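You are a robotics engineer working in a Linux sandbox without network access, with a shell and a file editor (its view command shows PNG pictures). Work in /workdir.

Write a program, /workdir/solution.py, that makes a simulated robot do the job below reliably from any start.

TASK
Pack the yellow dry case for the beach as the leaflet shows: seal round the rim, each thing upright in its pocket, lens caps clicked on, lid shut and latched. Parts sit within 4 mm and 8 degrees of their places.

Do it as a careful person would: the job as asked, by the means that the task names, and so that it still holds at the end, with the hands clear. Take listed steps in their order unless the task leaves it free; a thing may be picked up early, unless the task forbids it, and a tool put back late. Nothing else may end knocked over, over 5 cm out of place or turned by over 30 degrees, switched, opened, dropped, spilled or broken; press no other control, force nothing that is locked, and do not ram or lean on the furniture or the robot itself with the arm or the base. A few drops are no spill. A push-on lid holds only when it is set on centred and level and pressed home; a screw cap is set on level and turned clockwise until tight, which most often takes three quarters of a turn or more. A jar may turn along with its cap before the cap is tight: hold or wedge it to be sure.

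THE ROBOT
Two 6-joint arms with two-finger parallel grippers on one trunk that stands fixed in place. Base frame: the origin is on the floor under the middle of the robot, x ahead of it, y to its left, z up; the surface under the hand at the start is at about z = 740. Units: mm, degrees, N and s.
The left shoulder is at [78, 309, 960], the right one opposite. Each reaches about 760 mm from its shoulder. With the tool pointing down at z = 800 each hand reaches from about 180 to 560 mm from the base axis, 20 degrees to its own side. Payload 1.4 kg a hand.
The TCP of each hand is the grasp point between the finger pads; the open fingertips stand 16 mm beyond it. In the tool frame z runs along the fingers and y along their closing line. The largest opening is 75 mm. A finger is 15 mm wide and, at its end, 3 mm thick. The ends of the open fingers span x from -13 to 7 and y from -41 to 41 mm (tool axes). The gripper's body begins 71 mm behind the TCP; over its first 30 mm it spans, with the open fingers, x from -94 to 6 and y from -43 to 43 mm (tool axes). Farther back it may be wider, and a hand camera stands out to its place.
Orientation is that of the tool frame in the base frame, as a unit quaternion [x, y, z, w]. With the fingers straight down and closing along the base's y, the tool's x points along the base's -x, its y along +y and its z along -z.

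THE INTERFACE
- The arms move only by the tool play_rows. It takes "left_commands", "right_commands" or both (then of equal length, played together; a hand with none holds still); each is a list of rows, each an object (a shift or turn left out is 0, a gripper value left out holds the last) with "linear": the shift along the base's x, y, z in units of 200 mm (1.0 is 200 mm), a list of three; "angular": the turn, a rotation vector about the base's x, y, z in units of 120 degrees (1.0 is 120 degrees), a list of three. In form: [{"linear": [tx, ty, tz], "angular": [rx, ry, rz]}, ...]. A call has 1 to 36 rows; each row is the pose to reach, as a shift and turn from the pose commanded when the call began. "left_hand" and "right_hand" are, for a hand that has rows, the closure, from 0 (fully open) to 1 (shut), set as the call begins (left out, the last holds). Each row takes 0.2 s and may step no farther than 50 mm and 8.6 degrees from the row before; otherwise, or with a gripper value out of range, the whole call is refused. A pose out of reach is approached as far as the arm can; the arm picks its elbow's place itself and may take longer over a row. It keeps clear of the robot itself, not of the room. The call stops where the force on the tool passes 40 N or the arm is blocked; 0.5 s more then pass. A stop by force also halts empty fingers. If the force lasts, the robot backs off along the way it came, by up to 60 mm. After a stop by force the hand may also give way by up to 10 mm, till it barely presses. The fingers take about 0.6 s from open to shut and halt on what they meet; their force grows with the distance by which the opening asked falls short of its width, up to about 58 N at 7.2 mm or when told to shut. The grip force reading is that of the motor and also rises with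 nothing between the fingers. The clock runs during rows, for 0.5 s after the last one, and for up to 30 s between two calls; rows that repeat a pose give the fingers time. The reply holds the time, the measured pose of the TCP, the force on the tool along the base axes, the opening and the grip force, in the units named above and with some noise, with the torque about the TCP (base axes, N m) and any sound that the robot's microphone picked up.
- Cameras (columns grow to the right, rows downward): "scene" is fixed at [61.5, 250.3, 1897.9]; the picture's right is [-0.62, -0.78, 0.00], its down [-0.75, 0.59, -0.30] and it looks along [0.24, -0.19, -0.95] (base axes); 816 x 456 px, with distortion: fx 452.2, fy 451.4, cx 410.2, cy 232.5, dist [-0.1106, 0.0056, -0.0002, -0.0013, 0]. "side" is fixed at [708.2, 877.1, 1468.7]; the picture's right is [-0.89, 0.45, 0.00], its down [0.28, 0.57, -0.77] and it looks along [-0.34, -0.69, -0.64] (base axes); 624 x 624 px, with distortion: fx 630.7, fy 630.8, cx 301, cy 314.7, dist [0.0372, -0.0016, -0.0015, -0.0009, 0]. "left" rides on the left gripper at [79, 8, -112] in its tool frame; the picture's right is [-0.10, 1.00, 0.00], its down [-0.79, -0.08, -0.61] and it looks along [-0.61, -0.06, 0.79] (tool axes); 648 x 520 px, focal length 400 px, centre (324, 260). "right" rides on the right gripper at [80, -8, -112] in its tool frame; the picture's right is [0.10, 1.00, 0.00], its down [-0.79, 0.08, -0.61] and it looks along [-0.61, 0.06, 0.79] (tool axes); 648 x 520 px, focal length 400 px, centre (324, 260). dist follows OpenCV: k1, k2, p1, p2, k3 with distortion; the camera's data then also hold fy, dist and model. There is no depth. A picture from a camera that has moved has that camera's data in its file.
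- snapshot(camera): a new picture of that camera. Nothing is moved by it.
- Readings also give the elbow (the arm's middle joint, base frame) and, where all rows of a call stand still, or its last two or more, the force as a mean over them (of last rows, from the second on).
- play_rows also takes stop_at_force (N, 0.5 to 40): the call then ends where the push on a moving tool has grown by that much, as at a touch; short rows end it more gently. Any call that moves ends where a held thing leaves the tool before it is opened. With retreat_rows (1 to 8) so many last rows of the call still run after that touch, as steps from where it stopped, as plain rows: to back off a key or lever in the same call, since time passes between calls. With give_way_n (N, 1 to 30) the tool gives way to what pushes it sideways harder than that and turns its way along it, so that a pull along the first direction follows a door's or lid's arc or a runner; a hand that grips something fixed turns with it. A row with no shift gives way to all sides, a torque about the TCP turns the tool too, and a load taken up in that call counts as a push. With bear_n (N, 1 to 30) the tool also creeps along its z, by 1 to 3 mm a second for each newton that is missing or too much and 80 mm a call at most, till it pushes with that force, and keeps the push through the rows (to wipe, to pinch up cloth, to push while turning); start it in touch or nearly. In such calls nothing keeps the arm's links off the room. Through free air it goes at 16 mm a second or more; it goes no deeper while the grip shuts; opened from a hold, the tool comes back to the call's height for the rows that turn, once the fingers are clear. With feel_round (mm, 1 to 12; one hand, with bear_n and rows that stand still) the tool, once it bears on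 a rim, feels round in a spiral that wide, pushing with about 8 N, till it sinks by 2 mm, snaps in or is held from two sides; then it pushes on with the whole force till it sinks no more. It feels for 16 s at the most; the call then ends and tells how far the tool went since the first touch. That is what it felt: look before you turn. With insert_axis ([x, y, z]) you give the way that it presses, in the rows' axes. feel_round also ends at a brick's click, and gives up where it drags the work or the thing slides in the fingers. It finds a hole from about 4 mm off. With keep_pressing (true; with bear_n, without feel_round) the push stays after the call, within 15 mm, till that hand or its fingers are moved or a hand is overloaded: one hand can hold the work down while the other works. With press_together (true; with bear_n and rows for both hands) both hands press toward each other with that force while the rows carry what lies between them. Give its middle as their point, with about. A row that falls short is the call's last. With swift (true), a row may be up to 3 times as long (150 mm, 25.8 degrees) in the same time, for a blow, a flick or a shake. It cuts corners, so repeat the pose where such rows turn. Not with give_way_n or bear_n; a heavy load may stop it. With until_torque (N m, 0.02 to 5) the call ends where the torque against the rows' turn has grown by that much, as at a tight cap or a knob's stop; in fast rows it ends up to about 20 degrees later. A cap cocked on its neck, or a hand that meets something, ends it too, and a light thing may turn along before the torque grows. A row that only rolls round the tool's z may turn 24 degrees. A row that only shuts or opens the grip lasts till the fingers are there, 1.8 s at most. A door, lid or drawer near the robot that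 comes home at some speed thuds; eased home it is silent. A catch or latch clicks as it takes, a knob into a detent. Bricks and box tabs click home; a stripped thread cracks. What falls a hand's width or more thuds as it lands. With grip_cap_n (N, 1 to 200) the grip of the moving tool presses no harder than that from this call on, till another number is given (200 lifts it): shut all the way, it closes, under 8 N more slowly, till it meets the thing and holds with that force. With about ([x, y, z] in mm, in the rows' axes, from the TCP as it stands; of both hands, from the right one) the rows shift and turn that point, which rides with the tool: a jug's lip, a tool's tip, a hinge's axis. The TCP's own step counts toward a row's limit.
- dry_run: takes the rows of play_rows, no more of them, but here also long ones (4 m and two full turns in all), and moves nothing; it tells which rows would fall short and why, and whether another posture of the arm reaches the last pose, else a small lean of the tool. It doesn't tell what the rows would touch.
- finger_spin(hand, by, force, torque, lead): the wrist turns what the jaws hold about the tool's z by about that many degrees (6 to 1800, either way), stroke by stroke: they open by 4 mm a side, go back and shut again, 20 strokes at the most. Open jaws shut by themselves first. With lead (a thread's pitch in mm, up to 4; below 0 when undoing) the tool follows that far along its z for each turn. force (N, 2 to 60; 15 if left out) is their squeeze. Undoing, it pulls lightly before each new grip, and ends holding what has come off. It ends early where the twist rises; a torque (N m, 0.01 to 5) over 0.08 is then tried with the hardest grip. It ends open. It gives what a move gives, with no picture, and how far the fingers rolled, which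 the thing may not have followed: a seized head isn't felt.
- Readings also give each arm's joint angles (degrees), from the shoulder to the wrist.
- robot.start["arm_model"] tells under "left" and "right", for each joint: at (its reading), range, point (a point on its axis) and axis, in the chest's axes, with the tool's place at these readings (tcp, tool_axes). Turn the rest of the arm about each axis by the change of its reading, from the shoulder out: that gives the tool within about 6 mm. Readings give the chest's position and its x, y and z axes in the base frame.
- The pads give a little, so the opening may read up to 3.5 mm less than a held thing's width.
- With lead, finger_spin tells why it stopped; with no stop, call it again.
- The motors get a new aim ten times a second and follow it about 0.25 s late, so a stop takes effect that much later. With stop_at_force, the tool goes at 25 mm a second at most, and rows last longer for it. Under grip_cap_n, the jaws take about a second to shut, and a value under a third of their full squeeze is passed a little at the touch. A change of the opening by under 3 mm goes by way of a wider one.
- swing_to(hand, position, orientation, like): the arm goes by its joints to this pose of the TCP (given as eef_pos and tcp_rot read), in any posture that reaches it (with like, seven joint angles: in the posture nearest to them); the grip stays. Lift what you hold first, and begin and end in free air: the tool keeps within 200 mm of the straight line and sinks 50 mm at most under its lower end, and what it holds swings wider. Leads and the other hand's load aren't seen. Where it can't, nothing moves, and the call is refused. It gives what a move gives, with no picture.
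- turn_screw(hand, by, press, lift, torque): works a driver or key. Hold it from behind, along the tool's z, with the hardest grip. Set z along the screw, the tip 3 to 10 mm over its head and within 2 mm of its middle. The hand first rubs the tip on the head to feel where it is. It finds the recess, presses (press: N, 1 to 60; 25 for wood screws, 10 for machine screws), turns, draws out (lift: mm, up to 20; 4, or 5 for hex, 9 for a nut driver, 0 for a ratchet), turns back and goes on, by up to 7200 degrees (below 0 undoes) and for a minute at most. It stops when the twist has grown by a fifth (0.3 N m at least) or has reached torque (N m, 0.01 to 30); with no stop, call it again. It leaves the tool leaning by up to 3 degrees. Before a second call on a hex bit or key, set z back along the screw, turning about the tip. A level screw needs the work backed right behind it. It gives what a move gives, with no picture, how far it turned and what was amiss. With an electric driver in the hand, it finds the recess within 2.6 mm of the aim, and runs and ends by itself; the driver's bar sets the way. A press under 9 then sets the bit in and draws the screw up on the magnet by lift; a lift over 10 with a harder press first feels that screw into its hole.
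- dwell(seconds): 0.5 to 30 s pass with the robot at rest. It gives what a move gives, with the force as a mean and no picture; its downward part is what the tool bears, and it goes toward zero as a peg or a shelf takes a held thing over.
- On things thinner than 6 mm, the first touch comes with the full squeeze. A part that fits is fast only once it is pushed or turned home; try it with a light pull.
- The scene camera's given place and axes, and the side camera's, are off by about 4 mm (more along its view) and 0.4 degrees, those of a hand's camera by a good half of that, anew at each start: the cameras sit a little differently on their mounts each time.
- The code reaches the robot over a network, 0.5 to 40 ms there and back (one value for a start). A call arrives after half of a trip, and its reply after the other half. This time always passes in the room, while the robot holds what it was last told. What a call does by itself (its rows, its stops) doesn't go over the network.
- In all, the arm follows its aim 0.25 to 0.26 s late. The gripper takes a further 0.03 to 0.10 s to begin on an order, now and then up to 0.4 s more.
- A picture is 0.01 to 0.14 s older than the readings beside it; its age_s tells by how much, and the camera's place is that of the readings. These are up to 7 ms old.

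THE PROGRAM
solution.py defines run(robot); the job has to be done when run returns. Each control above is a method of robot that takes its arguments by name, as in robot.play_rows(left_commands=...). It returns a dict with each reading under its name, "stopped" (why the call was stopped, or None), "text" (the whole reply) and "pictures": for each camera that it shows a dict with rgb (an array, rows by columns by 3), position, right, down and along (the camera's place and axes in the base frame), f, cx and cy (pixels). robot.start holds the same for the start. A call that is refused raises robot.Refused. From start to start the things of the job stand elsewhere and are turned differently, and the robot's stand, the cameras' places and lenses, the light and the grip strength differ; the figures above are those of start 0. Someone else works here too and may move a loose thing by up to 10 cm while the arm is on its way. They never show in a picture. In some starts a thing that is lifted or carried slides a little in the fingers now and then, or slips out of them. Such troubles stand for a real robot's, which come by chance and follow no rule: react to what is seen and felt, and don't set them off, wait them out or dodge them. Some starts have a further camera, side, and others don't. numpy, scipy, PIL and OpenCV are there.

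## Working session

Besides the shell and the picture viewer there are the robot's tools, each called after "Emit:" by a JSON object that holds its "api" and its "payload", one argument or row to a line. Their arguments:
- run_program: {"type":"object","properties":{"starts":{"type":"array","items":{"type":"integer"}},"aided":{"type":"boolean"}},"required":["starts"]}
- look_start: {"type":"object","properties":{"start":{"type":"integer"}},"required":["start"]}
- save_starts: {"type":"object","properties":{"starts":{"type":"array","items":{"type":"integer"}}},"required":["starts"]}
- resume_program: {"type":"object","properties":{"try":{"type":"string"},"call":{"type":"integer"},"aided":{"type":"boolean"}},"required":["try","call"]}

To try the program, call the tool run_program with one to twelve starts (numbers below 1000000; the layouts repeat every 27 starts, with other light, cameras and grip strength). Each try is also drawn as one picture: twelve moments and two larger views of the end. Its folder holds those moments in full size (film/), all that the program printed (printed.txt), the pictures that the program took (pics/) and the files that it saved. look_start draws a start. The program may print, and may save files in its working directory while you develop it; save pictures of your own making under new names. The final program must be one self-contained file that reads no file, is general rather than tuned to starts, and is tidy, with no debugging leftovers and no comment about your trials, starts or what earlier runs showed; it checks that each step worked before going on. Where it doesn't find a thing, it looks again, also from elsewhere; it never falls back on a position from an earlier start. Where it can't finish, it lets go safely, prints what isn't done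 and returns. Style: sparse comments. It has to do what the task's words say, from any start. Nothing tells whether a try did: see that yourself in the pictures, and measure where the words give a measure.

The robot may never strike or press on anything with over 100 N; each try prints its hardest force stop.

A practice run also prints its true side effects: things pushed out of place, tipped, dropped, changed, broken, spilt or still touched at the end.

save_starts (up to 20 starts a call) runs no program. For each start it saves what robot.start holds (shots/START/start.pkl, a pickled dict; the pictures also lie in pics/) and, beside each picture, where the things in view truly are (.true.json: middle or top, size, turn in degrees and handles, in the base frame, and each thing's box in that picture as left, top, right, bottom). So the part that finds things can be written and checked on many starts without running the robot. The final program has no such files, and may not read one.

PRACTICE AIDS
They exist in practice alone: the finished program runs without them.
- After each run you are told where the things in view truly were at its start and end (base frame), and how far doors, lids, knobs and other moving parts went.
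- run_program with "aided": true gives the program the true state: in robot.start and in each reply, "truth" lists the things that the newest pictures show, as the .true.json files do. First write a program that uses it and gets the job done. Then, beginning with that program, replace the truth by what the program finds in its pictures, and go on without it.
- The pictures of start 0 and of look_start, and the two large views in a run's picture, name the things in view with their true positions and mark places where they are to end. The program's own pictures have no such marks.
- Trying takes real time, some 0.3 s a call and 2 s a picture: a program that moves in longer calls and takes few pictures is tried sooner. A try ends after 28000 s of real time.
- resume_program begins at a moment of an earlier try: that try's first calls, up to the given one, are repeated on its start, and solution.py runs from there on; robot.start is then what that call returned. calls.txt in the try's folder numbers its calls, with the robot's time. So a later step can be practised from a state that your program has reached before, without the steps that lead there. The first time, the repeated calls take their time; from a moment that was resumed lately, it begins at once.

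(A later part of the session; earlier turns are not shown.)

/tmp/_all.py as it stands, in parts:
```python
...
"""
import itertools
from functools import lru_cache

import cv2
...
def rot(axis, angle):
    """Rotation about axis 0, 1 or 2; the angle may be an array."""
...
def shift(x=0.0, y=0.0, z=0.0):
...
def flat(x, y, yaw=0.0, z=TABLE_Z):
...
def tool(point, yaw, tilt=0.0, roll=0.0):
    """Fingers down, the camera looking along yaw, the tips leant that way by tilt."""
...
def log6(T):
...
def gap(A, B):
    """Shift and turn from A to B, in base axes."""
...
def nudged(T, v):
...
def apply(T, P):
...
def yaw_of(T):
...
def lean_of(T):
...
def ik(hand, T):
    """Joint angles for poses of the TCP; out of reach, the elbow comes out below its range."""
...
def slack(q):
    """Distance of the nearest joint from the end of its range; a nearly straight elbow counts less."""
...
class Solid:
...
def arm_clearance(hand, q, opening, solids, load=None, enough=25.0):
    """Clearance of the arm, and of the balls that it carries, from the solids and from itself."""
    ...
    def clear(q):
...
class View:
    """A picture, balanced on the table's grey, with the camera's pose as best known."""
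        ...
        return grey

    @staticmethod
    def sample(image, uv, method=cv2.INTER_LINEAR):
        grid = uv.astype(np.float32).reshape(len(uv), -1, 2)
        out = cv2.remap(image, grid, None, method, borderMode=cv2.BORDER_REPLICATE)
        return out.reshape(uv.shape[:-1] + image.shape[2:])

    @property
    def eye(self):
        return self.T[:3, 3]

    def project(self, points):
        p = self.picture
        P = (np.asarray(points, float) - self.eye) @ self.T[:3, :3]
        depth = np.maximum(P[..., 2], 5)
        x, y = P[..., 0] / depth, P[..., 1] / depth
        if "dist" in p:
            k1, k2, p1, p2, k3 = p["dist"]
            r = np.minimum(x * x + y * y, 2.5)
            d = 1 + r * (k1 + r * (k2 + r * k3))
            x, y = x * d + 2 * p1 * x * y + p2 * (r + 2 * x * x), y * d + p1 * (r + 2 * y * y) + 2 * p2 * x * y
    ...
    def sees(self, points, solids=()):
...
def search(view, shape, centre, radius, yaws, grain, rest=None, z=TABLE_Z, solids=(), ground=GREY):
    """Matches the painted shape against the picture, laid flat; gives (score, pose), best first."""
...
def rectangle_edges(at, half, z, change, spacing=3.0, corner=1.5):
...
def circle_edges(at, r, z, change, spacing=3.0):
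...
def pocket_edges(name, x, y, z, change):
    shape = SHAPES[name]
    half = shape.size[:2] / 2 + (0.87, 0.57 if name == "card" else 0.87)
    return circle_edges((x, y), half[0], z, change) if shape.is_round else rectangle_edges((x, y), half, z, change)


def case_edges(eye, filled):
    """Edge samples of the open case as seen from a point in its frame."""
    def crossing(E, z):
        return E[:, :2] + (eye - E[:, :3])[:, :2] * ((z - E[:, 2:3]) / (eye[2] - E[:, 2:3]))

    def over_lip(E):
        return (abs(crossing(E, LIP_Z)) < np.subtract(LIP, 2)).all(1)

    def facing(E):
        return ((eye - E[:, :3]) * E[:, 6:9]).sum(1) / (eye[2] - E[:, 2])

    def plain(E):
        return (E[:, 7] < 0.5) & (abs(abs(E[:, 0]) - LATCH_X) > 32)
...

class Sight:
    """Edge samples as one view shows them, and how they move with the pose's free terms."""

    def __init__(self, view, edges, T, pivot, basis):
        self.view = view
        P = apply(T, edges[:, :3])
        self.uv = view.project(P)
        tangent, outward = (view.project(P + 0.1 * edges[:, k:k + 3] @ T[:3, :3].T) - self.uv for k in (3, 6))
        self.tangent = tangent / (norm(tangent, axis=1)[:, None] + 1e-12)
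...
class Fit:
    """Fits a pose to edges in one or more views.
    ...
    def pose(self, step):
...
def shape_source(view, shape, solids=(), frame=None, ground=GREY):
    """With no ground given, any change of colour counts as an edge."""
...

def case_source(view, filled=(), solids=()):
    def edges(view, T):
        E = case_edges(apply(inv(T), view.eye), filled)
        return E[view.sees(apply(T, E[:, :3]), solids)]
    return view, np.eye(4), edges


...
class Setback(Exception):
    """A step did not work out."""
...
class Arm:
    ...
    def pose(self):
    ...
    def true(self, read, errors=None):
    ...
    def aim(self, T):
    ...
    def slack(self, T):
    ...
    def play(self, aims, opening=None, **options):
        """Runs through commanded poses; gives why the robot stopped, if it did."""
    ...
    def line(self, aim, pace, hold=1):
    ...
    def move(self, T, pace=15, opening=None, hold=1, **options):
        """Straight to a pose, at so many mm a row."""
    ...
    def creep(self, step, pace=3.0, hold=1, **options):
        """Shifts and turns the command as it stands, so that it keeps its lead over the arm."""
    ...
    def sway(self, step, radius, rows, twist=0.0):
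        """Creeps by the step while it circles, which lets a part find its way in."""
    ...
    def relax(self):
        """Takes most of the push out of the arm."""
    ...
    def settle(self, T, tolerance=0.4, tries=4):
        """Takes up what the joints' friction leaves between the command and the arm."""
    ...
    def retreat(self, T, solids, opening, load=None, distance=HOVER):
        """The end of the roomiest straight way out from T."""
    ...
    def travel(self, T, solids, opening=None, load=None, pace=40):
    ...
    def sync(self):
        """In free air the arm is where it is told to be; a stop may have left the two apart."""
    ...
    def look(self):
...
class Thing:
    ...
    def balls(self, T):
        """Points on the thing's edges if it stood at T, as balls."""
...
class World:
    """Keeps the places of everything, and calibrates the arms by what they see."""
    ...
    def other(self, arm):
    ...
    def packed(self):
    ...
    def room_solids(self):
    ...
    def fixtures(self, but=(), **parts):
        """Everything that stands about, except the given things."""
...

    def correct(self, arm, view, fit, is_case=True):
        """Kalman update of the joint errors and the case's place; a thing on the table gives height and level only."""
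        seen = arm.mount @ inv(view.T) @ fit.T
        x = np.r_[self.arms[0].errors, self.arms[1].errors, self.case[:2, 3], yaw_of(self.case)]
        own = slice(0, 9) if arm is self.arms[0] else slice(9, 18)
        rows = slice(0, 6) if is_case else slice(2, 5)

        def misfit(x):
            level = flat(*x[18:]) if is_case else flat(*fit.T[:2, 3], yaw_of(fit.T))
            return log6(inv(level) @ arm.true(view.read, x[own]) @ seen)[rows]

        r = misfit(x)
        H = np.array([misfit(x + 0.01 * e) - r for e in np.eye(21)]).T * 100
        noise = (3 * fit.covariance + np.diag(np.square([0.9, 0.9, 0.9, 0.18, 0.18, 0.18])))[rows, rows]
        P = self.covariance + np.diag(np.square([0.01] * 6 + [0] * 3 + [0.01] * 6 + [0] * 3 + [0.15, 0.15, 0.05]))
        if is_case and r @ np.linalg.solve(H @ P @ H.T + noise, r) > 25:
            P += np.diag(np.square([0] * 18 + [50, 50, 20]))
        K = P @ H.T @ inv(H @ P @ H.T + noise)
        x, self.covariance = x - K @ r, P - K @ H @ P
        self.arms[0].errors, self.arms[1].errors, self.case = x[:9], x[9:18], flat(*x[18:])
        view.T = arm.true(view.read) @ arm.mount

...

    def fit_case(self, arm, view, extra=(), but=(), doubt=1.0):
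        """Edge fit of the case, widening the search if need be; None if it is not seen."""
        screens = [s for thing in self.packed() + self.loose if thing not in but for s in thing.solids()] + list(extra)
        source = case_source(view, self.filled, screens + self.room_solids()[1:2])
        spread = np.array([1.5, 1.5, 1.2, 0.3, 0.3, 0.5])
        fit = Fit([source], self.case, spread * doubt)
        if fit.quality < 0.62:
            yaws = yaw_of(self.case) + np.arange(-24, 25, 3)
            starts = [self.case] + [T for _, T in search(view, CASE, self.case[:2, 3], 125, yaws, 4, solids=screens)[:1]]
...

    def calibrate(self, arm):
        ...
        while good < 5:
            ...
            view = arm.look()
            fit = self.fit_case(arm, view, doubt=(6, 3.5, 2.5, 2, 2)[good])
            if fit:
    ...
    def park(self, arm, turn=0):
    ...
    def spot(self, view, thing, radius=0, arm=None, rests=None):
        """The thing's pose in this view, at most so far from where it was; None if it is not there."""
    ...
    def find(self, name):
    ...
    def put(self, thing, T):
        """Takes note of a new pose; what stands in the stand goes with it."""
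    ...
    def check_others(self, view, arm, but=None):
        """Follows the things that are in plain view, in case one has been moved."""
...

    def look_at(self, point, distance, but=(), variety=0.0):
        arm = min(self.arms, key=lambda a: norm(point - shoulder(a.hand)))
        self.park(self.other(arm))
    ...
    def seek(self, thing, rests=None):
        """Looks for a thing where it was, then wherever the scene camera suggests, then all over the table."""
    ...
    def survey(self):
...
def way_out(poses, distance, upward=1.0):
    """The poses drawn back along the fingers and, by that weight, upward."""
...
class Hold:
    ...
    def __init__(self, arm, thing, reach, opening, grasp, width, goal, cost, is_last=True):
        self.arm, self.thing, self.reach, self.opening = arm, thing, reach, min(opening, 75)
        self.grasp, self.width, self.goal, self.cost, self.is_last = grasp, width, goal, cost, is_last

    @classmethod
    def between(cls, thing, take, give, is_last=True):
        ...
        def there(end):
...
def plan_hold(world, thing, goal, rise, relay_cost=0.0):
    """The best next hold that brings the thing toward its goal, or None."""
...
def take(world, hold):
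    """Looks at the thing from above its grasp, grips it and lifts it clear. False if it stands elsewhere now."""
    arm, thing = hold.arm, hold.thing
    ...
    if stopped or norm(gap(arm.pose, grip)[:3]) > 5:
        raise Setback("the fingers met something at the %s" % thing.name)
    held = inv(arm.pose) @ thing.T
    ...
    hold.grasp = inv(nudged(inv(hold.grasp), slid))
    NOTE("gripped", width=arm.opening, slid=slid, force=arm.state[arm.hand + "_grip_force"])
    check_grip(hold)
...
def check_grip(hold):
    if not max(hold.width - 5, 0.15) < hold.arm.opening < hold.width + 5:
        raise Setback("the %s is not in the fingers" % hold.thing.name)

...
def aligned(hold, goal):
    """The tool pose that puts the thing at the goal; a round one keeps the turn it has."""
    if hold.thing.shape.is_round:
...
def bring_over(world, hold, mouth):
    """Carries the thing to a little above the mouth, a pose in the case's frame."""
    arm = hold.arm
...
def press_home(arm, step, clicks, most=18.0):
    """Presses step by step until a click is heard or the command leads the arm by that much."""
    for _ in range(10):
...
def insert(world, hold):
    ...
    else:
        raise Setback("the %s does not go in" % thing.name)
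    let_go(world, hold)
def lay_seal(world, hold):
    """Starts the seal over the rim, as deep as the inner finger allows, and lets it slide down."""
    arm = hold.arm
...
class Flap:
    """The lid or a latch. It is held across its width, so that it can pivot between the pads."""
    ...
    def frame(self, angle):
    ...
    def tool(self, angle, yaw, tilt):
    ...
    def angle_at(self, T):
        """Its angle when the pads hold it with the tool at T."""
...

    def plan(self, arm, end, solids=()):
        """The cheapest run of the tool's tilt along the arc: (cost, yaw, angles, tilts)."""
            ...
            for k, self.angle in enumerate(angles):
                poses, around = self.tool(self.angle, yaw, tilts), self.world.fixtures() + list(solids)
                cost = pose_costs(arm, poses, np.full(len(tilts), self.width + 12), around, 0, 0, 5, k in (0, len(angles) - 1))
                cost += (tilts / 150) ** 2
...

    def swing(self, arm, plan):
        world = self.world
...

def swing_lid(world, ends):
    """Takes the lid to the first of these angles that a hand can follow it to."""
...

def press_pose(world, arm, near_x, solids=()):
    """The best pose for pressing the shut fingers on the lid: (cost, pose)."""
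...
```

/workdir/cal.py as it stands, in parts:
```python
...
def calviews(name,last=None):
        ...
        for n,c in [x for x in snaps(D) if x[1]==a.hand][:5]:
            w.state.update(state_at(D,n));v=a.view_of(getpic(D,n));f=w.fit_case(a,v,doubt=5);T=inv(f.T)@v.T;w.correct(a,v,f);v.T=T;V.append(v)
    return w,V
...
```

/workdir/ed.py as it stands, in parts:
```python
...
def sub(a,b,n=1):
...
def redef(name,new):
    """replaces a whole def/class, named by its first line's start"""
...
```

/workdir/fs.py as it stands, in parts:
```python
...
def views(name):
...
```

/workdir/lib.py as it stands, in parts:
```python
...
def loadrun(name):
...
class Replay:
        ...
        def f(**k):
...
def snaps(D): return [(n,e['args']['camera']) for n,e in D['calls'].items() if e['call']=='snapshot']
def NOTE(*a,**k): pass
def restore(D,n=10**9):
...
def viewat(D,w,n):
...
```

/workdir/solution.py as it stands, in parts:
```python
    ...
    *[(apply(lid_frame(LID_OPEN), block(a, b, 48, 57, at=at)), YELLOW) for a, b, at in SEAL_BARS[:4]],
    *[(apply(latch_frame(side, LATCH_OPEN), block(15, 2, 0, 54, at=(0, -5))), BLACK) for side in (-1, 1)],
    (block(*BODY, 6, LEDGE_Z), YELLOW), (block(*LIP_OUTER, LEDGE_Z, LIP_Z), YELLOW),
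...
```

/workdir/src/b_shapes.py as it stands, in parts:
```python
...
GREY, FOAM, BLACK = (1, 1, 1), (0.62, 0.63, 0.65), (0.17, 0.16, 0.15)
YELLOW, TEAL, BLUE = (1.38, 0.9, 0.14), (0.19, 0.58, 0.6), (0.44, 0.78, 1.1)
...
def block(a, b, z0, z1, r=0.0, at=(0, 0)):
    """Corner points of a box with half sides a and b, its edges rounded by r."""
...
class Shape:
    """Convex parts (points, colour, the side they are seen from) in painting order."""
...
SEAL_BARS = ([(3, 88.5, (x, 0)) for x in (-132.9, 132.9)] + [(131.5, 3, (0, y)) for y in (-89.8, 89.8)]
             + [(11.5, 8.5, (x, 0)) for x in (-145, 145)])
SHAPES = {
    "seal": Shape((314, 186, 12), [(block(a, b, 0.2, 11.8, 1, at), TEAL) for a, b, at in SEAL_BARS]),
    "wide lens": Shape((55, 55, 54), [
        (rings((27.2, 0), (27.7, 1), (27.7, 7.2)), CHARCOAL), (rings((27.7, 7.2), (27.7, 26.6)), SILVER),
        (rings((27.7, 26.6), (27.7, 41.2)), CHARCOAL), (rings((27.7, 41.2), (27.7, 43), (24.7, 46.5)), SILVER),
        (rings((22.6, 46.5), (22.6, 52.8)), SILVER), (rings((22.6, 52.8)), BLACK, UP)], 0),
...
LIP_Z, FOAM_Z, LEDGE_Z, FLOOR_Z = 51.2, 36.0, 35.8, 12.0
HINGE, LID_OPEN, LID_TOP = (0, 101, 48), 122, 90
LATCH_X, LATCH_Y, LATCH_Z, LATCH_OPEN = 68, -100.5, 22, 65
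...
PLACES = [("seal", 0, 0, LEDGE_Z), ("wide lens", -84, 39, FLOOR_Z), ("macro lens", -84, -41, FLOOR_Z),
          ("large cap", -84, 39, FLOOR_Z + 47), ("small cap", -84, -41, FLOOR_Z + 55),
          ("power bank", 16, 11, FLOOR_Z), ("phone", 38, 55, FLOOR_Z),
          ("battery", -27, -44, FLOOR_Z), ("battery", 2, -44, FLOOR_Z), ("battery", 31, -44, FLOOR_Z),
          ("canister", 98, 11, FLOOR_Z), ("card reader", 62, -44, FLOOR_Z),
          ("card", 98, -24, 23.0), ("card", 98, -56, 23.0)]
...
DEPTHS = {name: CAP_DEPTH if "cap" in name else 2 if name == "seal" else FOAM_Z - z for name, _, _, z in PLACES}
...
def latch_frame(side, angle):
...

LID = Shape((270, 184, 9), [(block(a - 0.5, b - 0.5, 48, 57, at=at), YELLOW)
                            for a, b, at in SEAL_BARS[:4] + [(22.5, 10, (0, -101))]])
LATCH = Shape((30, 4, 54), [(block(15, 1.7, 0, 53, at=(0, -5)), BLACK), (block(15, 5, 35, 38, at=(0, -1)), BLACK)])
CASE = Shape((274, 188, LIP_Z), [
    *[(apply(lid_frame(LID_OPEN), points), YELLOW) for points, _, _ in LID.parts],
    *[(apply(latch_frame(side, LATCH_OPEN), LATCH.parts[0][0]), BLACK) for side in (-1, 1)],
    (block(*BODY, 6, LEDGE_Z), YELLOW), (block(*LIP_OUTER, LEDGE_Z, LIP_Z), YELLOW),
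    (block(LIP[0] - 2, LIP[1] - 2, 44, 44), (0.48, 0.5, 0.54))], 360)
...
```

View /workdir/pics/m.png

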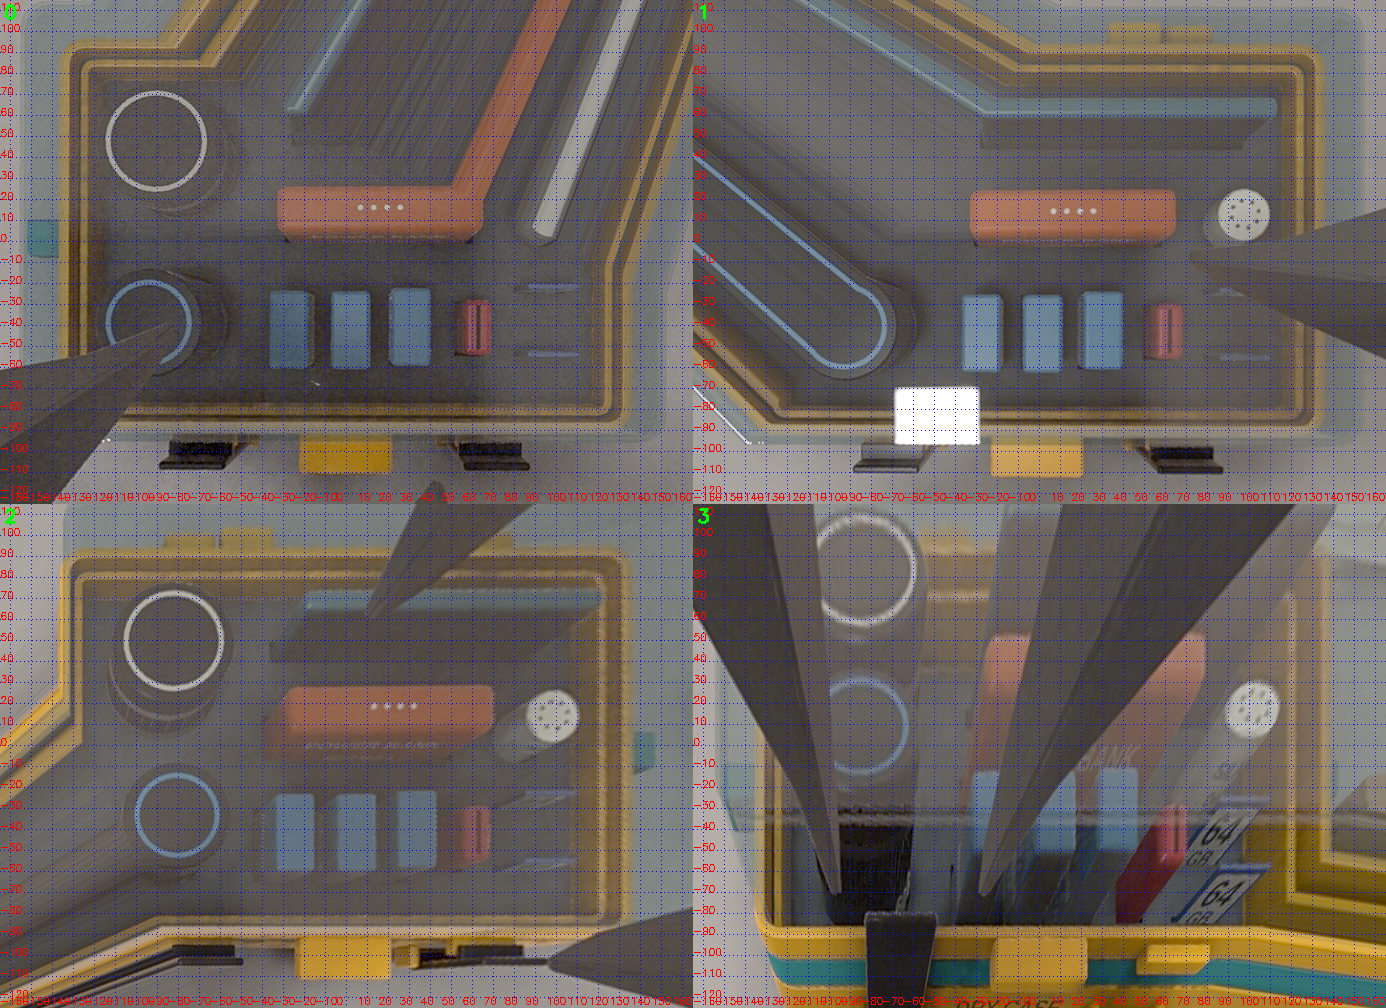

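```bash
cd /workdir && python3 - <<'E'
from ed import *
sub('''LID = Shape((270, 184, 9), [(block(a - 0.5, b - 0.5, 48, 57, at=at), YELLOW)
                            for a, b, at in SEAL_BARS[:4] + [(22.5, 10, (0, -101))]])
LATCH = Shape((30, 4, 54), [(block(15, 1.7, 0, 53, at=(0, -5)), BLACK), (block(15, 5, 35, 38, at=(0, -1)), BLACK)])
''','''LID = Shape((270, 184, 9), [
    (block(22, 9.5, 48, 56, at=(0, -101)), YELLOW),
    *[(block(15, 4, 48, 54, at=(side * LATCH_X, -96)), YELLOW) for side in (-1, 1)],
    *[(block(a - 0.5, b - 0.5, 48, 57, at=at), YELLOW) for a, b, at in SEAL_BARS[:4]]])
''')
sub("LATCH.parts[0][0]), BLACK)","block(15, 2, 0, 54, at=(0, -5))), BLACK)")
sub("return circle_edges((x, y), half[0], z, change) if shape.is_round else rectangle_edges((x, y), half, z, change)",
'''if shape.is_round:
        return circle_edges((x, y), half[0], z, change)
    return rectangle_edges((x, y), half, z, change, *((1.2, 0.9) if name == "card" else ()))''')
sub('''class Sight:''','''def shut_case_edges(eye):
    """The same for the shut case, whose clear lid pales what lies under it."""
    pale = np.subtract(GREY, YELLOW)
    E = rectangle_edges((0, 0), (135, 92), 57, 0.3 * pale, 5, 12)
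    rows = [E[facing(eye, E) < 0]]
    for z, side in ((56, -1), (48, 1)):
        E = rectangle_edges((0, -103), (22, 7.6), z, pale, 1.2, 2.5)
        rows.append(E[(side * facing(eye, E) > 0) & (E[:, 7] < 0.5)])
    for z, side in ((48, -1), (LEDGE_Z, 1)):
        E = rectangle_edges((0, 0), (136, 93), z, side * np.subtract(YELLOW, TEAL), 5, 12)
        rows.append(E[(facing(eye, E) > 0.25) & (abs(E[:, 0]) > 95) & (abs(E[:, 1]) > 25)])
    for name, x, y, z in PLACES:
        if "cap" in name:
            rows += [circle_edges((x, y), SHAPES[name].size[0] / 2 - inset, z + 13, np.full(3, change), 8)
                     for inset, change in ((4.9, -0.3), (7.3, 0.3))]
    return np.vstack(rows)


class Sight:''')
sub('''    def facing(E):
        return ((eye - E[:, :3]) * E[:, 6:9]).sum(1) / (eye[2] - E[:, 2])

''','')
sub("facing(E)","facing(eye, E)",0)
sub('''def case_edges(eye''','''def facing(eye, E):
    """How far outside of each edge the eye is, against its height above it."""
    return ((eye - E[:, :3]) * E[:, 6:9]).sum(1) / (eye[2] - E[:, 2])


def case_edges(eye''')
redef('def case_source','''
def case_source(view, filled=(), solids=(), is_shut=False):
    def edges(view, T):
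        eye = apply(inv(T), view.eye)
        E = shut_case_edges(eye) if is_shut else case_edges(eye, filled)
        return E[view.sees(apply(T, E[:, :3]), solids)]
    return view, np.eye(4), edges
''')
redef('    def fit_case','''
    def fit_case(self, view, extra=(), but=(), doubt=1.0):
        """Edge fit of the case, widening the search if need be; None if it is not seen."""
        things = self.loose + self.packed() * bool(self.lid)
        screens = [s for thing in things if thing not in but for s in thing.solids()] + list(extra)
        source = case_source(view, self.filled, screens + self.room_solids()[1:2], not self.lid)
        spread = np.array([1.5, 1.5, 1.2, 0.3, 0.3, 0.5])
        fit = Fit([source], self.case, spread * doubt)
        if fit.quality < 0.62:
            yaws = yaw_of(self.case) + np.arange(-24, 25, 3)
            starts = [self.case] + [T for _, T in search(view, CASE, self.case[:2, 3], 125, yaws, 4, solids=screens)[:1]]
            wide = [Fit([source], T, spread * [3, 3, doubt, doubt, doubt, 3]) for T in starts]
            fit = max([fit] + [f for f in wide if f.count > 70], key=lambda f: f.quality + 0.08 * (f is fit))
        NOTE("case", fit=fit, d=log6(inv(self.case) @ fit.T))
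        return fit if fit.quality > 0.5 and fit.count > 30 else None

    def view_case(self, point, arm=None):
        """Takes a fresh fix of the case, looking at a point of it. Gives the view and the case's pose in it."""
        for attempt in range(3):
            arm, view = self.look_at(apply(self.case, point), 270 + 40 * attempt, variety=0.13 * attempt, arm=arm)
            fit = self.fit_case(view, doubt=1.5)
            if fit:
                return view, self.correct(arm, view, fit)
        raise Setback("the %s case is not to be seen" % ("open" if self.lid else "shut"))
''')
sub("self.fit_case(arm, view,","self.fit_case(view,")
redef('    def correct','''
    def correct(self, arm, view, fit):
        """Kalman update of the joint errors and the case's place. Gives the case's pose as this view shows it."""
        seen = arm.mount @ inv(view.T) @ fit.T
        x = np.r_[self.arms[0].errors, self.arms[1].errors, self.case[:2, 3], yaw_of(self.case)]
        own = slice(0, 9) if arm is self.arms[0] else slice(9, 18)

        def misfit(x):
            return log6(inv(flat(*x[18:])) @ arm.true(view.read, x[own]) @ seen)

        r = misfit(x)
        H = np.array([misfit(x + 0.01 * e) - r for e in np.eye(21)]).T * 100
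        noise = 3 * fit.covariance + np.diag(np.square([0.9, 0.9, 0.9, 0.18, 0.18, 0.18]))
        P = self.covariance + np.diag(np.square([0.01] * 6 + [0] * 3 + [0.01] * 6 + [0] * 3 + [0.15, 0.15, 0.05]))
        if r @ np.linalg.solve(H @ P @ H.T + noise, r) > 25:
            NOTE("case moved", r=r)
            P += np.diag(np.square([0] * 18 + [50, 50, 20]))
        K = P @ H.T @ inv(H @ P @ H.T + noise)
        x, self.covariance = x - K @ r, P - K @ H @ P
        self.arms[0].errors, self.arms[1].errors, self.case = x[:9], x[9:18], flat(*x[18:])
        view.T = arm.true(view.read) @ arm.mount
        return arm.true(view.read) @ seen
''')
sub('''    def look_at(self, point, distance, but=(), variety=0.0):
        arm = min(self''','''    def look_at(self, point, distance, but=(), variety=0.0, arm=None):
        arm = arm or min(self''')
sub('''        self.grasp, self.width, self.goal, self.cost, self.is_last = grasp, width, goal, cost, is_last
''','''        self.grasp, self.width, self.goal, self.cost, self.is_last = grasp, width, goal, cost, is_last
        self.origin, self.first_grasp, self.views = thing.T, None, []
''')
sub('''    @property
    def load(self):''','''    @property
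    def is_held(self):
        return self.first_grasp is not None and max(self.width - 5, 0.5) < self.arm.opening < self.width + 5

    @property
    def load(self):''')
E
cat > src/h_pack.py <<'E'


# ---------------------------------------------------------------- taking and setting down

# Offsets, along and across the pads, at which a thing is tried on its pocket; a fresh look comes before each round.
PROBES = [[(0, 0)], [(0, 0), (1.8, 0), (-1.8, 0)], [(0, 1.5), (0, -1.5), (3.4, 0), (-3.4, 0)],
          [(1.8, 1.5), (-1.8, -1.5), (1.8, -1.5), (-1.8, 1.5), (5, 0), (-5, 0)]]


def view_tool(view):
    return view.T @ inv(view.mount)


def take(world, hold):
    """Looks at the thing from above its grasp, grips it and lifts it clear. False if it stands elsewhere now."""
    arm, thing = hold.arm, hold.thing
    world.park(world.other(arm))
    planned = thing.T
    wide = min(hold.opening + 25, 75)
    hover = arm.retreat(planned @ hold.reach, world.solids(arm), hold.opening)
    if arm_clearance(arm.hand, ik(arm.hand, hover), wide, world.solids(arm))[0] < 8:
        wide = hold.opening
    arm.travel(hover, world.solids(arm), wide)
    view = arm.look()
    fit = world.spot(view, thing, 0, arm)
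    if not fit:
        world.seek(world.find("stand") if world.sunk(thing) else thing)
        return False
    world.put(thing, fit.T)
    world.check_others(view, arm, thing)
    if thing.shape.is_round:
        thing.T = thing.T @ rot(2, yaw_of(inv(thing.T) @ planned))
    grip = thing.T @ hold.reach
    others = world.solids(arm, [thing])
    if norm(gap(planned, thing.T)) > 12 or arm_clearance(arm.hand, ik(arm.hand, grip), hold.opening, others)[0] < -2.5:
        NOTE("elsewhere", d=gap(planned, thing.T))
        return False
    arm.move(nudged(grip, gap(planned @ hold.reach, hover) * 0.75), 8, hold.opening)
    if not arm.move(grip, 7):
        arm.settle(grip, 0.8, 2)
    NOTE("at grip", miss=gap(arm.pose, grip))
    if norm(gap(arm.pose, grip)[:3]) > 5:
        raise Setback("the fingers met something at the %s" % thing.name)
    slid = gap(inv(hold.reach), inv(arm.pose) @ thing.T) * (1, 0, 1, 0, 1, 0)
    arm.grip(0, 5)
    hold.origin = thing.T
    hold.grasp = hold.first_grasp = inv(nudged(inv(hold.grasp), slid))
    NOTE("gripped", width=arm.opening, slid=slid, force=arm.state[arm.hand + "_grip_force"])
    check_grip(hold)
    lifted = shift(z=world.sunk(thing) + 6) @ grip
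    arm.move(lifted, 4, hold=0)
    check_grip(hold)
    arm.move(arm.retreat(lifted, others, hold.width, hold.load, 35), 10)
    check_grip(hold)
    fit_held(world, hold, arm.look())
    return True


def check_grip(hold):
    if not hold.is_held:
        raise Setback("the %s is not in the fingers" % hold.thing.name)


def fit_held(world, hold, view):
    """Finds how the thing sits between the pads, from all pictures since it last slid there."""
    thing, pads = hold.thing, shift(z=10)
    is_seal = thing.name == "seal"
    near, far = ((1.5, 0.2, 1, 1, 1, 0.5), (4, 0.3, 3, 6, 6, 1)) if is_seal else ((1.5, 0.1, 1, 0.1, 1, 0.1), (4, 0, 4, 0, 9, 0))
    source = shape_source(view, thing.shape, world.screens(hold.arm, [thing]), view_tool(view), GREY if is_seal else None)
    hold.views = hold.views[-2:] * (not is_seal) + [source]
    fit = Fit(hold.views, inv(hold.first_grasp), near, pads)
    kept, slid = (Fit([source], fit.T, spread, pads) for spread in (np.multiply(near, 0.1), far))
    NOTE("held", name=thing.name, kept=round(kept.quality, 2), slid=round(slid.quality, 2), d=fit.step @ fit.basis, wide=(slid.step @ slid.basis)[::2], fit=fit)
    if slid.quality > max(kept.quality + 0.18, 0.6):
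        NOTE("SLID", name=thing.name, fit=slid)
        fit, hold.first_grasp, hold.views = slid, inv(slid.T), [source]
    hold.grasp = inv(fit.T)


def look_in_case(world, hold):
    """One picture that shows both the held thing and the case; gives the case's pose."""
    arm, thing = hold.arm, hold.thing
    view = arm.look()
    fit_held(world, hold, view)
    fit = world.fit_case(view, Thing(thing.name, hold.pose).solids(), [thing])
    return world.correct(arm, copy(view), fit) if fit else world.case


def aligned(hold, goal):
    """The tool pose that puts the thing at the goal; a round one keeps the turn it has."""
    if hold.thing.shape.is_round:
        goal = goal @ rot(2, yaw_of(inv(goal) @ hold.pose))
    return goal @ hold.grasp


def back_off(world, arm, opening):
    arm.relax()
    arm.grip(opening, 4)
    arm.move(arm.retreat(arm.pose, world.solids(arm), arm.asked + 3), 7)


def let_go(world, hold, spare=4.0):
    hold.thing.T, hold.first_grasp = hold.pose, None
    back_off(world, hold.arm, max(hold.width, hold.arm.opening) + spare)


def set_down(world, hold, goal):
    arm, thing = hold.arm, hold.thing
    solids = world.solids(arm, [thing])
    arm.travel(arm.retreat(shift(z=8) @ goal @ hold.grasp, solids, hold.width, hold.load, 25), solids, load=hold.load, pace=30)
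    check_grip(hold)
    fit_held(world, hold, arm.look())
    arm.move(aligned(hold, shift(z=5) @ goal), 8)
    arm.settle(aligned(hold, shift(z=5) @ goal), 0.8, 2)
    arm.creep((0, 0, -9), 2)
    check_grip(hold)
    let_go(world, hold, 14)
    thing.T = flat(*thing.T[:2, 3], yaw_of(thing.T))


def bring_over(world, hold, mouth):
    """Carries the thing to a little above the mouth, a pose in the case's frame."""
    arm = hold.arm
    solids = world.solids(arm, [hold.thing])

    def merit(rise):
        T = shift(z=rise) @ world.case @ mouth @ hold.grasp
        room = arm_clearance(arm.hand, ik(arm.hand, T), hold.width, solids, hold.load)[0]
        return min(room, 16) + 10 * min(arm.slack(T), 3)

    rise = max(range(8, 50, 4), key=merit)
    arm.travel(shift(z=rise) @ world.case @ mouth @ hold.grasp, solids, load=hold.load, pace=30)
    check_grip(hold)
    seen = look_in_case(world, hold) @ mouth
    arm.settle(aligned(hold, shift(z=rise) @ seen), 2, 1)
    arm.settle(aligned(hold, shift(z=6) @ seen), 1, 1)


def press_home(arm, step, clicks, most):
    """Presses step by step until a click is heard or the command leads the arm by that much."""
    for _ in range(9):
        if arm.clicks > clicks or norm(gap(arm.read, arm.command)[:3]) > most or arm.creep(step, 2):
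            break
        NOTE("press", lead=gap(arm.read, arm.command), f=arm.force)
    return arm.clicks > clicks


def try_mouth(hold, mouth, offset, sway):
    """Lowers the thing lightly into the mouth and on home; lifts it again and gives False if it sticks."""
    arm, depth = hold.arm, DEPTHS[hold.thing.name]

    def sunk():
        check_grip(hold)
        return -(inv(mouth) @ hold.pose)[2, 3]

    aside = shift(*apply(rot(2, yaw_of(arm.pose @ rot(2, 90))), (*offset[::-1], 0)))
    arm.settle(aside @ aligned(hold, shift(z=3) @ mouth), 0.4, 3)
    NOTE("over", off=log6(inv(mouth) @ hold.pose), lead=gap(arm.read, arm.command))
    above, clicks = arm.command, arm.clicks
    arm.sway((0, 0, -9.5), sway, 24)
    NOTE("down", off=log6(inv(mouth) @ hold.pose), lead=gap(arm.read, arm.command))
    if "cap" in hold.thing.name:
        if sunk() > 1.5 and press_home(arm, (0, 0, -4), clicks, 14):
            return True
    elif sunk() > 3:
        arm.sway((0, 0, -6), 0.8, 10)
        if sunk() > 7:
            arm.sway((0, 0, sunk() - depth - 3), 0.6, 12)
            NOTE("home", off=log6(inv(mouth) @ hold.pose), lead=gap(arm.read, arm.command))
            if sunk() > depth - 4:
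                return True
    arm.play(arm.line(shift(z=3) @ above, 3))
    arm.sync()
    return False


def insert(world, hold):
    """Lines the thing up over its pocket, or a cap over its lens, and puts it home."""
    arm = hold.arm
    place = inv(world.case) @ hold.goal @ shift(z=DEPTHS[hold.thing.name])
    for k, offsets in enumerate(PROBES):
        if k:
            arm.creep((0, 0, 6), 4, hold=0)
            hold.views = []
        bring_over(world, hold, place)
        mouth = look_in_case(world, hold) @ place
        if any(try_mouth(hold, mouth, offset, 1.6 if k else 1.0) for offset in offsets):
            let_go(world, hold)
            return
    raise Setback("the %s does not go in" % hold.thing.name)


def lay_seal(world, hold):
    """Starts the seal over the rim, as deep as the inner finger allows, and lets it slide down."""
    arm = hold.arm
    place = inv(world.case) @ hold.goal @ shift(z=DEPTHS["seal"])
    bring_over(world, hold, place)
    for height in (4, 2.5):
        mouth = look_in_case(world, hold) @ place
        arm.settle(aligned(hold, shift(z=height) @ mouth), 0.25)
        NOTE("over", off=log6(inv(mouth) @ hold.pose), lead=gap(arm.read, arm.command))
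    arm.sway((0, 0, -8), 1.5, 34, 0.6)
    NOTE("down", off=log6(inv(mouth) @ hold.pose), lead=gap(arm.read, arm.command))
    let_go(world, hold, 10)


def is_seated(world, arm, thing):
    """Looks whether the thing sits right down in its place, given as its pose; if not, notes where it is."""
    place = inv(world.case) @ thing.T
    is_seal = thing.name == "seal"
    for attempt in range(2):
        if attempt or is_seal:
            view, case = world.view_case(apply(place, (0, 0, 15)), arm)
        else:
            view = arm.look()
            fit = world.fit_case(view)
            case = fit.T if fit else world.case
        source = shape_source(view, thing.shape, world.screens(arm, [thing]), ground=FOAM if is_seal else None)
        fits = [Fit([source], case @ shift(z=rise) @ place, spread) for rise, spread in (
            (0, (0.5, 0.5, 0.1, 0.1, 0.1, 0.2)), (6, (1, 1, 5, 2, 2, 0.7)), (16, (2, 2, 5, 2, 2, 1)))]
        best = max(fits, key=lambda f: f.quality + 0.12 * (f is fits[0]))
        high = (thing.balls(inv(case) @ best.T) - thing.balls(place))[:, 2].max()
        NOTE("inspect", name=thing.name, qs=np.array([100 * f.quality for f in fits]), high=round(high, 1), fit=best)
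        if best.quality > 0.45 and high < 4:
            return True
    if best.quality > 0.45:
        thing.T = best.T
    return False


def choose_hold(world, place, patience):
    name, x, y, z = place
    for attempt in range(2):
        goal = world.case @ shift(x, y, LIP_Z - DEPTHS[name] if name == "seal" else z)
        holds = [plan_hold(world, thing, goal, DEPTHS[name] + 6, patience) for thing in world.loose if thing.name == name]
        if any(holds):
            return min(filter(None, holds), key=lambda h: h.cost)
        if not attempt:
            # The open lid overhangs the table; upright, it narrows the room over the case.
            swing_lid(world, [LID_UPRIGHT if world.lid > 110 else LID_OPEN - 2])
    raise Setback("no hand can bring the %s to its place" % name)


def recover(world, hold):
    """Frees the hand after a setback and finds the thing again."""
    arm, thing = hold.arm, hold.thing
    if hold.is_held:
        arm.move(shift(z=30) @ arm.pose, 5)
        set_down(world, hold, hold.origin)
    else:
        if hold.first_grasp is not None:
            thing.T = flat(*hold.pose[:2, 3], yaw_of(hold.pose))
        back_off(world, arm, hold.opening)
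        NOTE("ck", world=world)
        NOTE("lost", view=world.look_at(thing.centre, 300, [thing])[1].T[:3, 3])
    world.seek(thing)


def pack(world, place):
    """Brings one thing to its place, by way of the table if it needs another grasp."""
    relays = 0
    for _ in range(9):
        hold = choose_hold(world, place, 3 * relays)
        arm, thing = hold.arm, hold.thing
        NOTE("plan", name=thing.name, hand=arm.hand, cost=round(hold.cost, 1), last=hold.is_last, tilt=round(180 - lean_of(hold.grasp)))
        turn = rot(2, yaw_of(inv(world.case) @ hold.goal))
        try:
            if not take(world, hold):
                continue
            relays += not hold.is_last
            if not hold.is_last and thing.name != "card":
                set_down(world, hold, hold.goal)
                continue
            (lay_seal if thing.name == "seal" else insert)(world, hold)
        except Setback as trouble:
            NOTE("SETBACK", why=str(trouble))
            recover(world, hold)
            continue
        thing.T = world.case @ shift(*place[1:]) @ turn
        if is_seated(world, arm, thing) and hold.is_last:
            world.loose.remove(thing)
            world.filled.append(place)
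            NOTE("ck", world=world)
            return
    raise Setback("the %s does not stay in its place" % place[0])
E
python3 - <<'E'
from ed import *
sub("import itertools\n","import itertools\nfrom copy import copy\n")
sub("HINGE, LID_OPEN, LID_TOP = (0, 101, 48), 122, 90","HINGE, LID_TOP, LID_OPEN, LID_UPRIGHT = (0, 101, 48), 90, 122, 88")
redef('def press_pose','')
redef('    def swing(self','''
    def sighting(self, arm):
        """How far the lid's handle is seen off its reckoned place."""
        T = self.world.case @ self.frame(self.angle)
        fit = Fit([shape_source(arm.look(), LID)], T, (2.5, 2.5, 4, 0.3, 0.3, 0.3), T @ shift(*self.point))
        NOTE("handle", d=fit.step @ fit.basis, fit=fit)
        return apply(fit.T, self.point) - apply(T, self.point) if fit.quality > 0.45 else np.zeros(3)

    def swing(self, arm, yaw, angles, tilts):
        """Follows a plan, and presses a latch on until it clicks; tells whether the flap got there."""
        world, clicks, opening = self.world, arm.clicks, self.width + 14
        world.park(world.other(arm))
        arm.travel(way_out(self.tool(angles[0], yaw, tilts[0]), 45, 0), world.solids(arm), opening)
        off = np.zeros(3) if self.side else self.sighting(arm)
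        stations = np.arange(4 * len(angles) - 3) / 4
        fine = [np.interp(stations, range(len(angles)), values) for values in (angles, tilts)]
        poses = [shift(*off * angle / angles[0]) @ self.tool(angle, yaw, tilt) for angle, tilt in zip(*fine)]

        def follows():
            return abs(arm.opening - self.width) < 2 and norm(gap(arm.read, arm.command)[:3]) < 24

        is_fine = not arm.move(poses[0], 6) and norm(gap(arm.pose, poses[0])[:3]) < 7
        if is_fine:
            arm.settle(poses[0], 0.8, 2)
            arm.grip(self.width - 3.4, 5)
        for first in range(1, len(poses), 8):
            is_fine = is_fine and follows() and not arm.play([arm.aim(T) for T in poses[first:first + 8]]) and follows()
            if is_fine:
                self.angle = self.angle_at(arm.pose)
            NOTE("swing", ok=is_fine, at=self.angle, lead=gap(arm.read, arm.command)[:3] @ world.case[:3, :3], width=arm.opening)
        if is_fine and self.side:
            press_home(arm, world.case[:3, 1] * 3, clicks, 28)
        arm.relax()
        arm.grip(opening, 4)
        arm.move(way_out(arm.pose, 45, 0), 8)
        return arm.clicks > clicks if self.side else is_fine

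    def move_to(self, ends):
        """Takes the flap to the first of these angles that a hand can follow it to."""
        for end in ends:
            (cost, *plan), arm = min(((self.plan(arm, end), arm) for arm in self.world.arms), key=lambda p: p[0][0])
            if np.isfinite(cost):
                NOTE("plan", name=self.name, hand=arm.hand, end=end, yaw=plan[0], tilts=plan[2][[0, -1]])
                return self.swing(arm, *plan)
        raise Setback("no hand can follow the %s" % self.name)
''')
sub("def plan(self, arm, end, solids=()):","def plan(self, arm, end):")
sub("self.world.fixtures() + list(solids)\n                cost","self.world.fixtures()\n                cost")
sub("swing_lid(world, [LID_UPRIGHT","Flap(world).move_to([LID_UPRIGHT")
redef('def swing_lid','''
def colours_at(view, points):
    """The colours at those of the points that the view shows."""
    seen = view.sees(points)
    return View.sample(view.image, view.project(points))[seen]


def shut_lid(world):
    handle = np.array(list(itertools.product(range(-16, 17, 4), (-106, -102, -98), [56])))
    for attempt in range(4):
        try:
            world.view_case((0, 20, LIP_Z))
            Flap(world).move_to(range(0, 40, 3))
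        except Setback as trouble:
            NOTE("SETBACK", why=str(trouble))
            pass
        left_at, world.lid = world.lid, 0
        try:
            view, case = world.view_case((0, -70, LIP_Z))
            colours = colours_at(view, apply(case, handle))
            if len(colours) and np.mean(colours[:, 0] > 1.8 * colours[:, 2]) > 0.7:
                return
        except Setback:
            pass
        world.lid = left_at if left_at > 70 and attempt % 2 == 0 else LID_OPEN
    raise Setback("the lid does not shut")


def latch_angle(world, side):
    """The widest angle at which a view from above shows the latch's black tip."""
    view, case = world.view_case((side * 55, -105, 45))
    tip = np.array(list(itertools.product(range(-10, 11, 4), [-5], (47, 50))))
    for angle in range(LATCH_OPEN, 0, -5):
        colours = colours_at(view, apply(case @ latch_frame(side, angle), tip))
        if len(colours) and np.mean(colours.max(1) < 0.48) > 0.6:
            return angle
    return 0


def shut_latch(world, side):
    latch = Flap(world, side)
    for _ in range(4):
        has_clicked = latch.move_to((0, 4, 8, 12))
        latch.angle = latch_angle(world, side)
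        NOTE("latch", clicked=has_clicked, angle=latch.angle)
        if has_clicked and latch.angle <= 15:
            latch.angle = 0
            return
        latch.angle = max(latch.angle, 5)
    raise Setback("a latch does not catch")


# ---------------------------------------------------------------- the job

def run(robot):
    world = World(robot)
    try:
        world.survey()
        NOTE("ck", world=world)
        finish(world)
    except (Setback, robot.Refused) as trouble:
        missing = [place[0] for place in PLACES if place not in world.filled]
        missing += ["lid"] * bool(world.lid) + ["latch" for angle in world.latches.values() if angle]
        print("Stopped: %s. Not done: %s." % (trouble, ", ".join(missing)))
    for arm in world.arms:
        try:
            world.park(arm)
        except Setback as trouble:
            print("The %s arm stays where it is: %s." % (arm.hand, trouble))


def finish(world):
    for place in PLACES:
        if place not in world.filled:
            pack(world, place)
    shut_lid(world)
    for side in (-1, 1):
        shut_latch(world, side)
    print("The case is packed, shut and latched.")
''')
E
cat > t.py <<'E'
from lib import *
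D=loadrun('014');w=restore(D)
for n,c in snaps(D):
    if c=='scene': continue
    a,v=viewat(D,w,n);w.lid=0;f=w.fit_case(v)
    if not f: print(n,None);continue
    w.view_case=lambda p:(v,f.T)
    print(n,f'{f.quality:.2f}/{f.count}',(f.step@f.basis).round(1)[[0,1,2,5]],latch_angle(w,-1),latch_angle(w,1),colours_at(v,apply(f.T,[(0,-102,56)])))
D=loadrun('013');w=restore(D,28);a,v=viewat(D,w,2);w.lid=122;a.look=lambda:v
import lib;lib.NOTE=lambda t,fit=None,**k:print(t,k,fit.quality)
print(Flap(w).sighting(a));lib.NOTE=NOTE;w=restore(D)
for n,c in snaps(D)[-7:-1]:
    a,v=viewat(D,w,n);w.lid=0;f=w.fit_case(v)
    if not f: print(n,None);continue
    w.view_case=lambda p:(v,f.T)
    print(n,f'{f.quality:.2f}/{f.count}',log6(inv(w.case)@f.T).round(1)[[0,1,2,5]],latch_angle(w,-1),latch_angle(w,1))
E
python3 t.py; sed -i 's/fit_case(a,v/fit_case(v/' *.py
```

```text
4 None
20 None
24 0.60/177 [ 1.1  0.5  2.1 -0. ] 65 65 [[1.16 0.75 0.15]]
31 0.98/40 [-0.6  2.1  2.5 -0.3] 55 0 []
45 0.63/137 [-2.4  4.2  1.1  0.3] 65 0 [[1.2  0.79 0.18]]
49 0.61/173 [-0.   1.   1.4 -0.2] 65 65 [[1.04 0.68 0.13]]
56 0.79/77 [-0.   2.   1.5  0.8] 0 50 [[3.35 2.39 0.61]]
70 0.65/139 [-2.3  3.8  1.2  0.3] 0 55 [[1.88 1.3  0.27]]
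74 0.60/179 [-0.6  2.5  0.6 -0.2] 30 50 [[1.98 1.37 0.21]]
77 0.65/163 [-1.   0.7  2.8 -0.1] 0 0 [[1.61 1.14 0.43]]
79 0.86/195 [-2.  -0.1  2.9 -0.1] 0 0 [[1.35 0.9  0.15]]
81 0.71/207 [-2.3  1.9  2.   0. ] 0 0 [[1.46 0.99 0.19]]
84 0.75/196 [-0.3  2.5  3.2 -0.2] 0 0 [[1.49 0.94 0.07]]
86 0.76/213 [ 0.3  1.   3.4 -0.1] 0 0 [[0.92 0.77 0.39]]
88 0.79/180 [-0.8  0.6  2.9 -0.3] 5 60 [[1.41 0.98 0.2 ]]
handle {'d': array([-1.2 ,  0.32, -1.1 ,  0.05, -0.4 ,  0.1 ])} 0.5136552892537334
[-1.11  1.19  0.31]
72 0.63/156 [2.3 3.3 3.3 1.2] 65 65
74 0.76/185 [0.6 2.9 2.2 1.1] 65 60
76 0.69/208 [0.  4.8 2.2 1.3] 65 65
79 0.67/198 [1.7 4.  3.5 1.2] 65 60
81 0.70/213 [3.  2.8 3.4 0.9] 65 45
83 0.81/181 [0.9 4.4 2.2 0.7] 0 65
```

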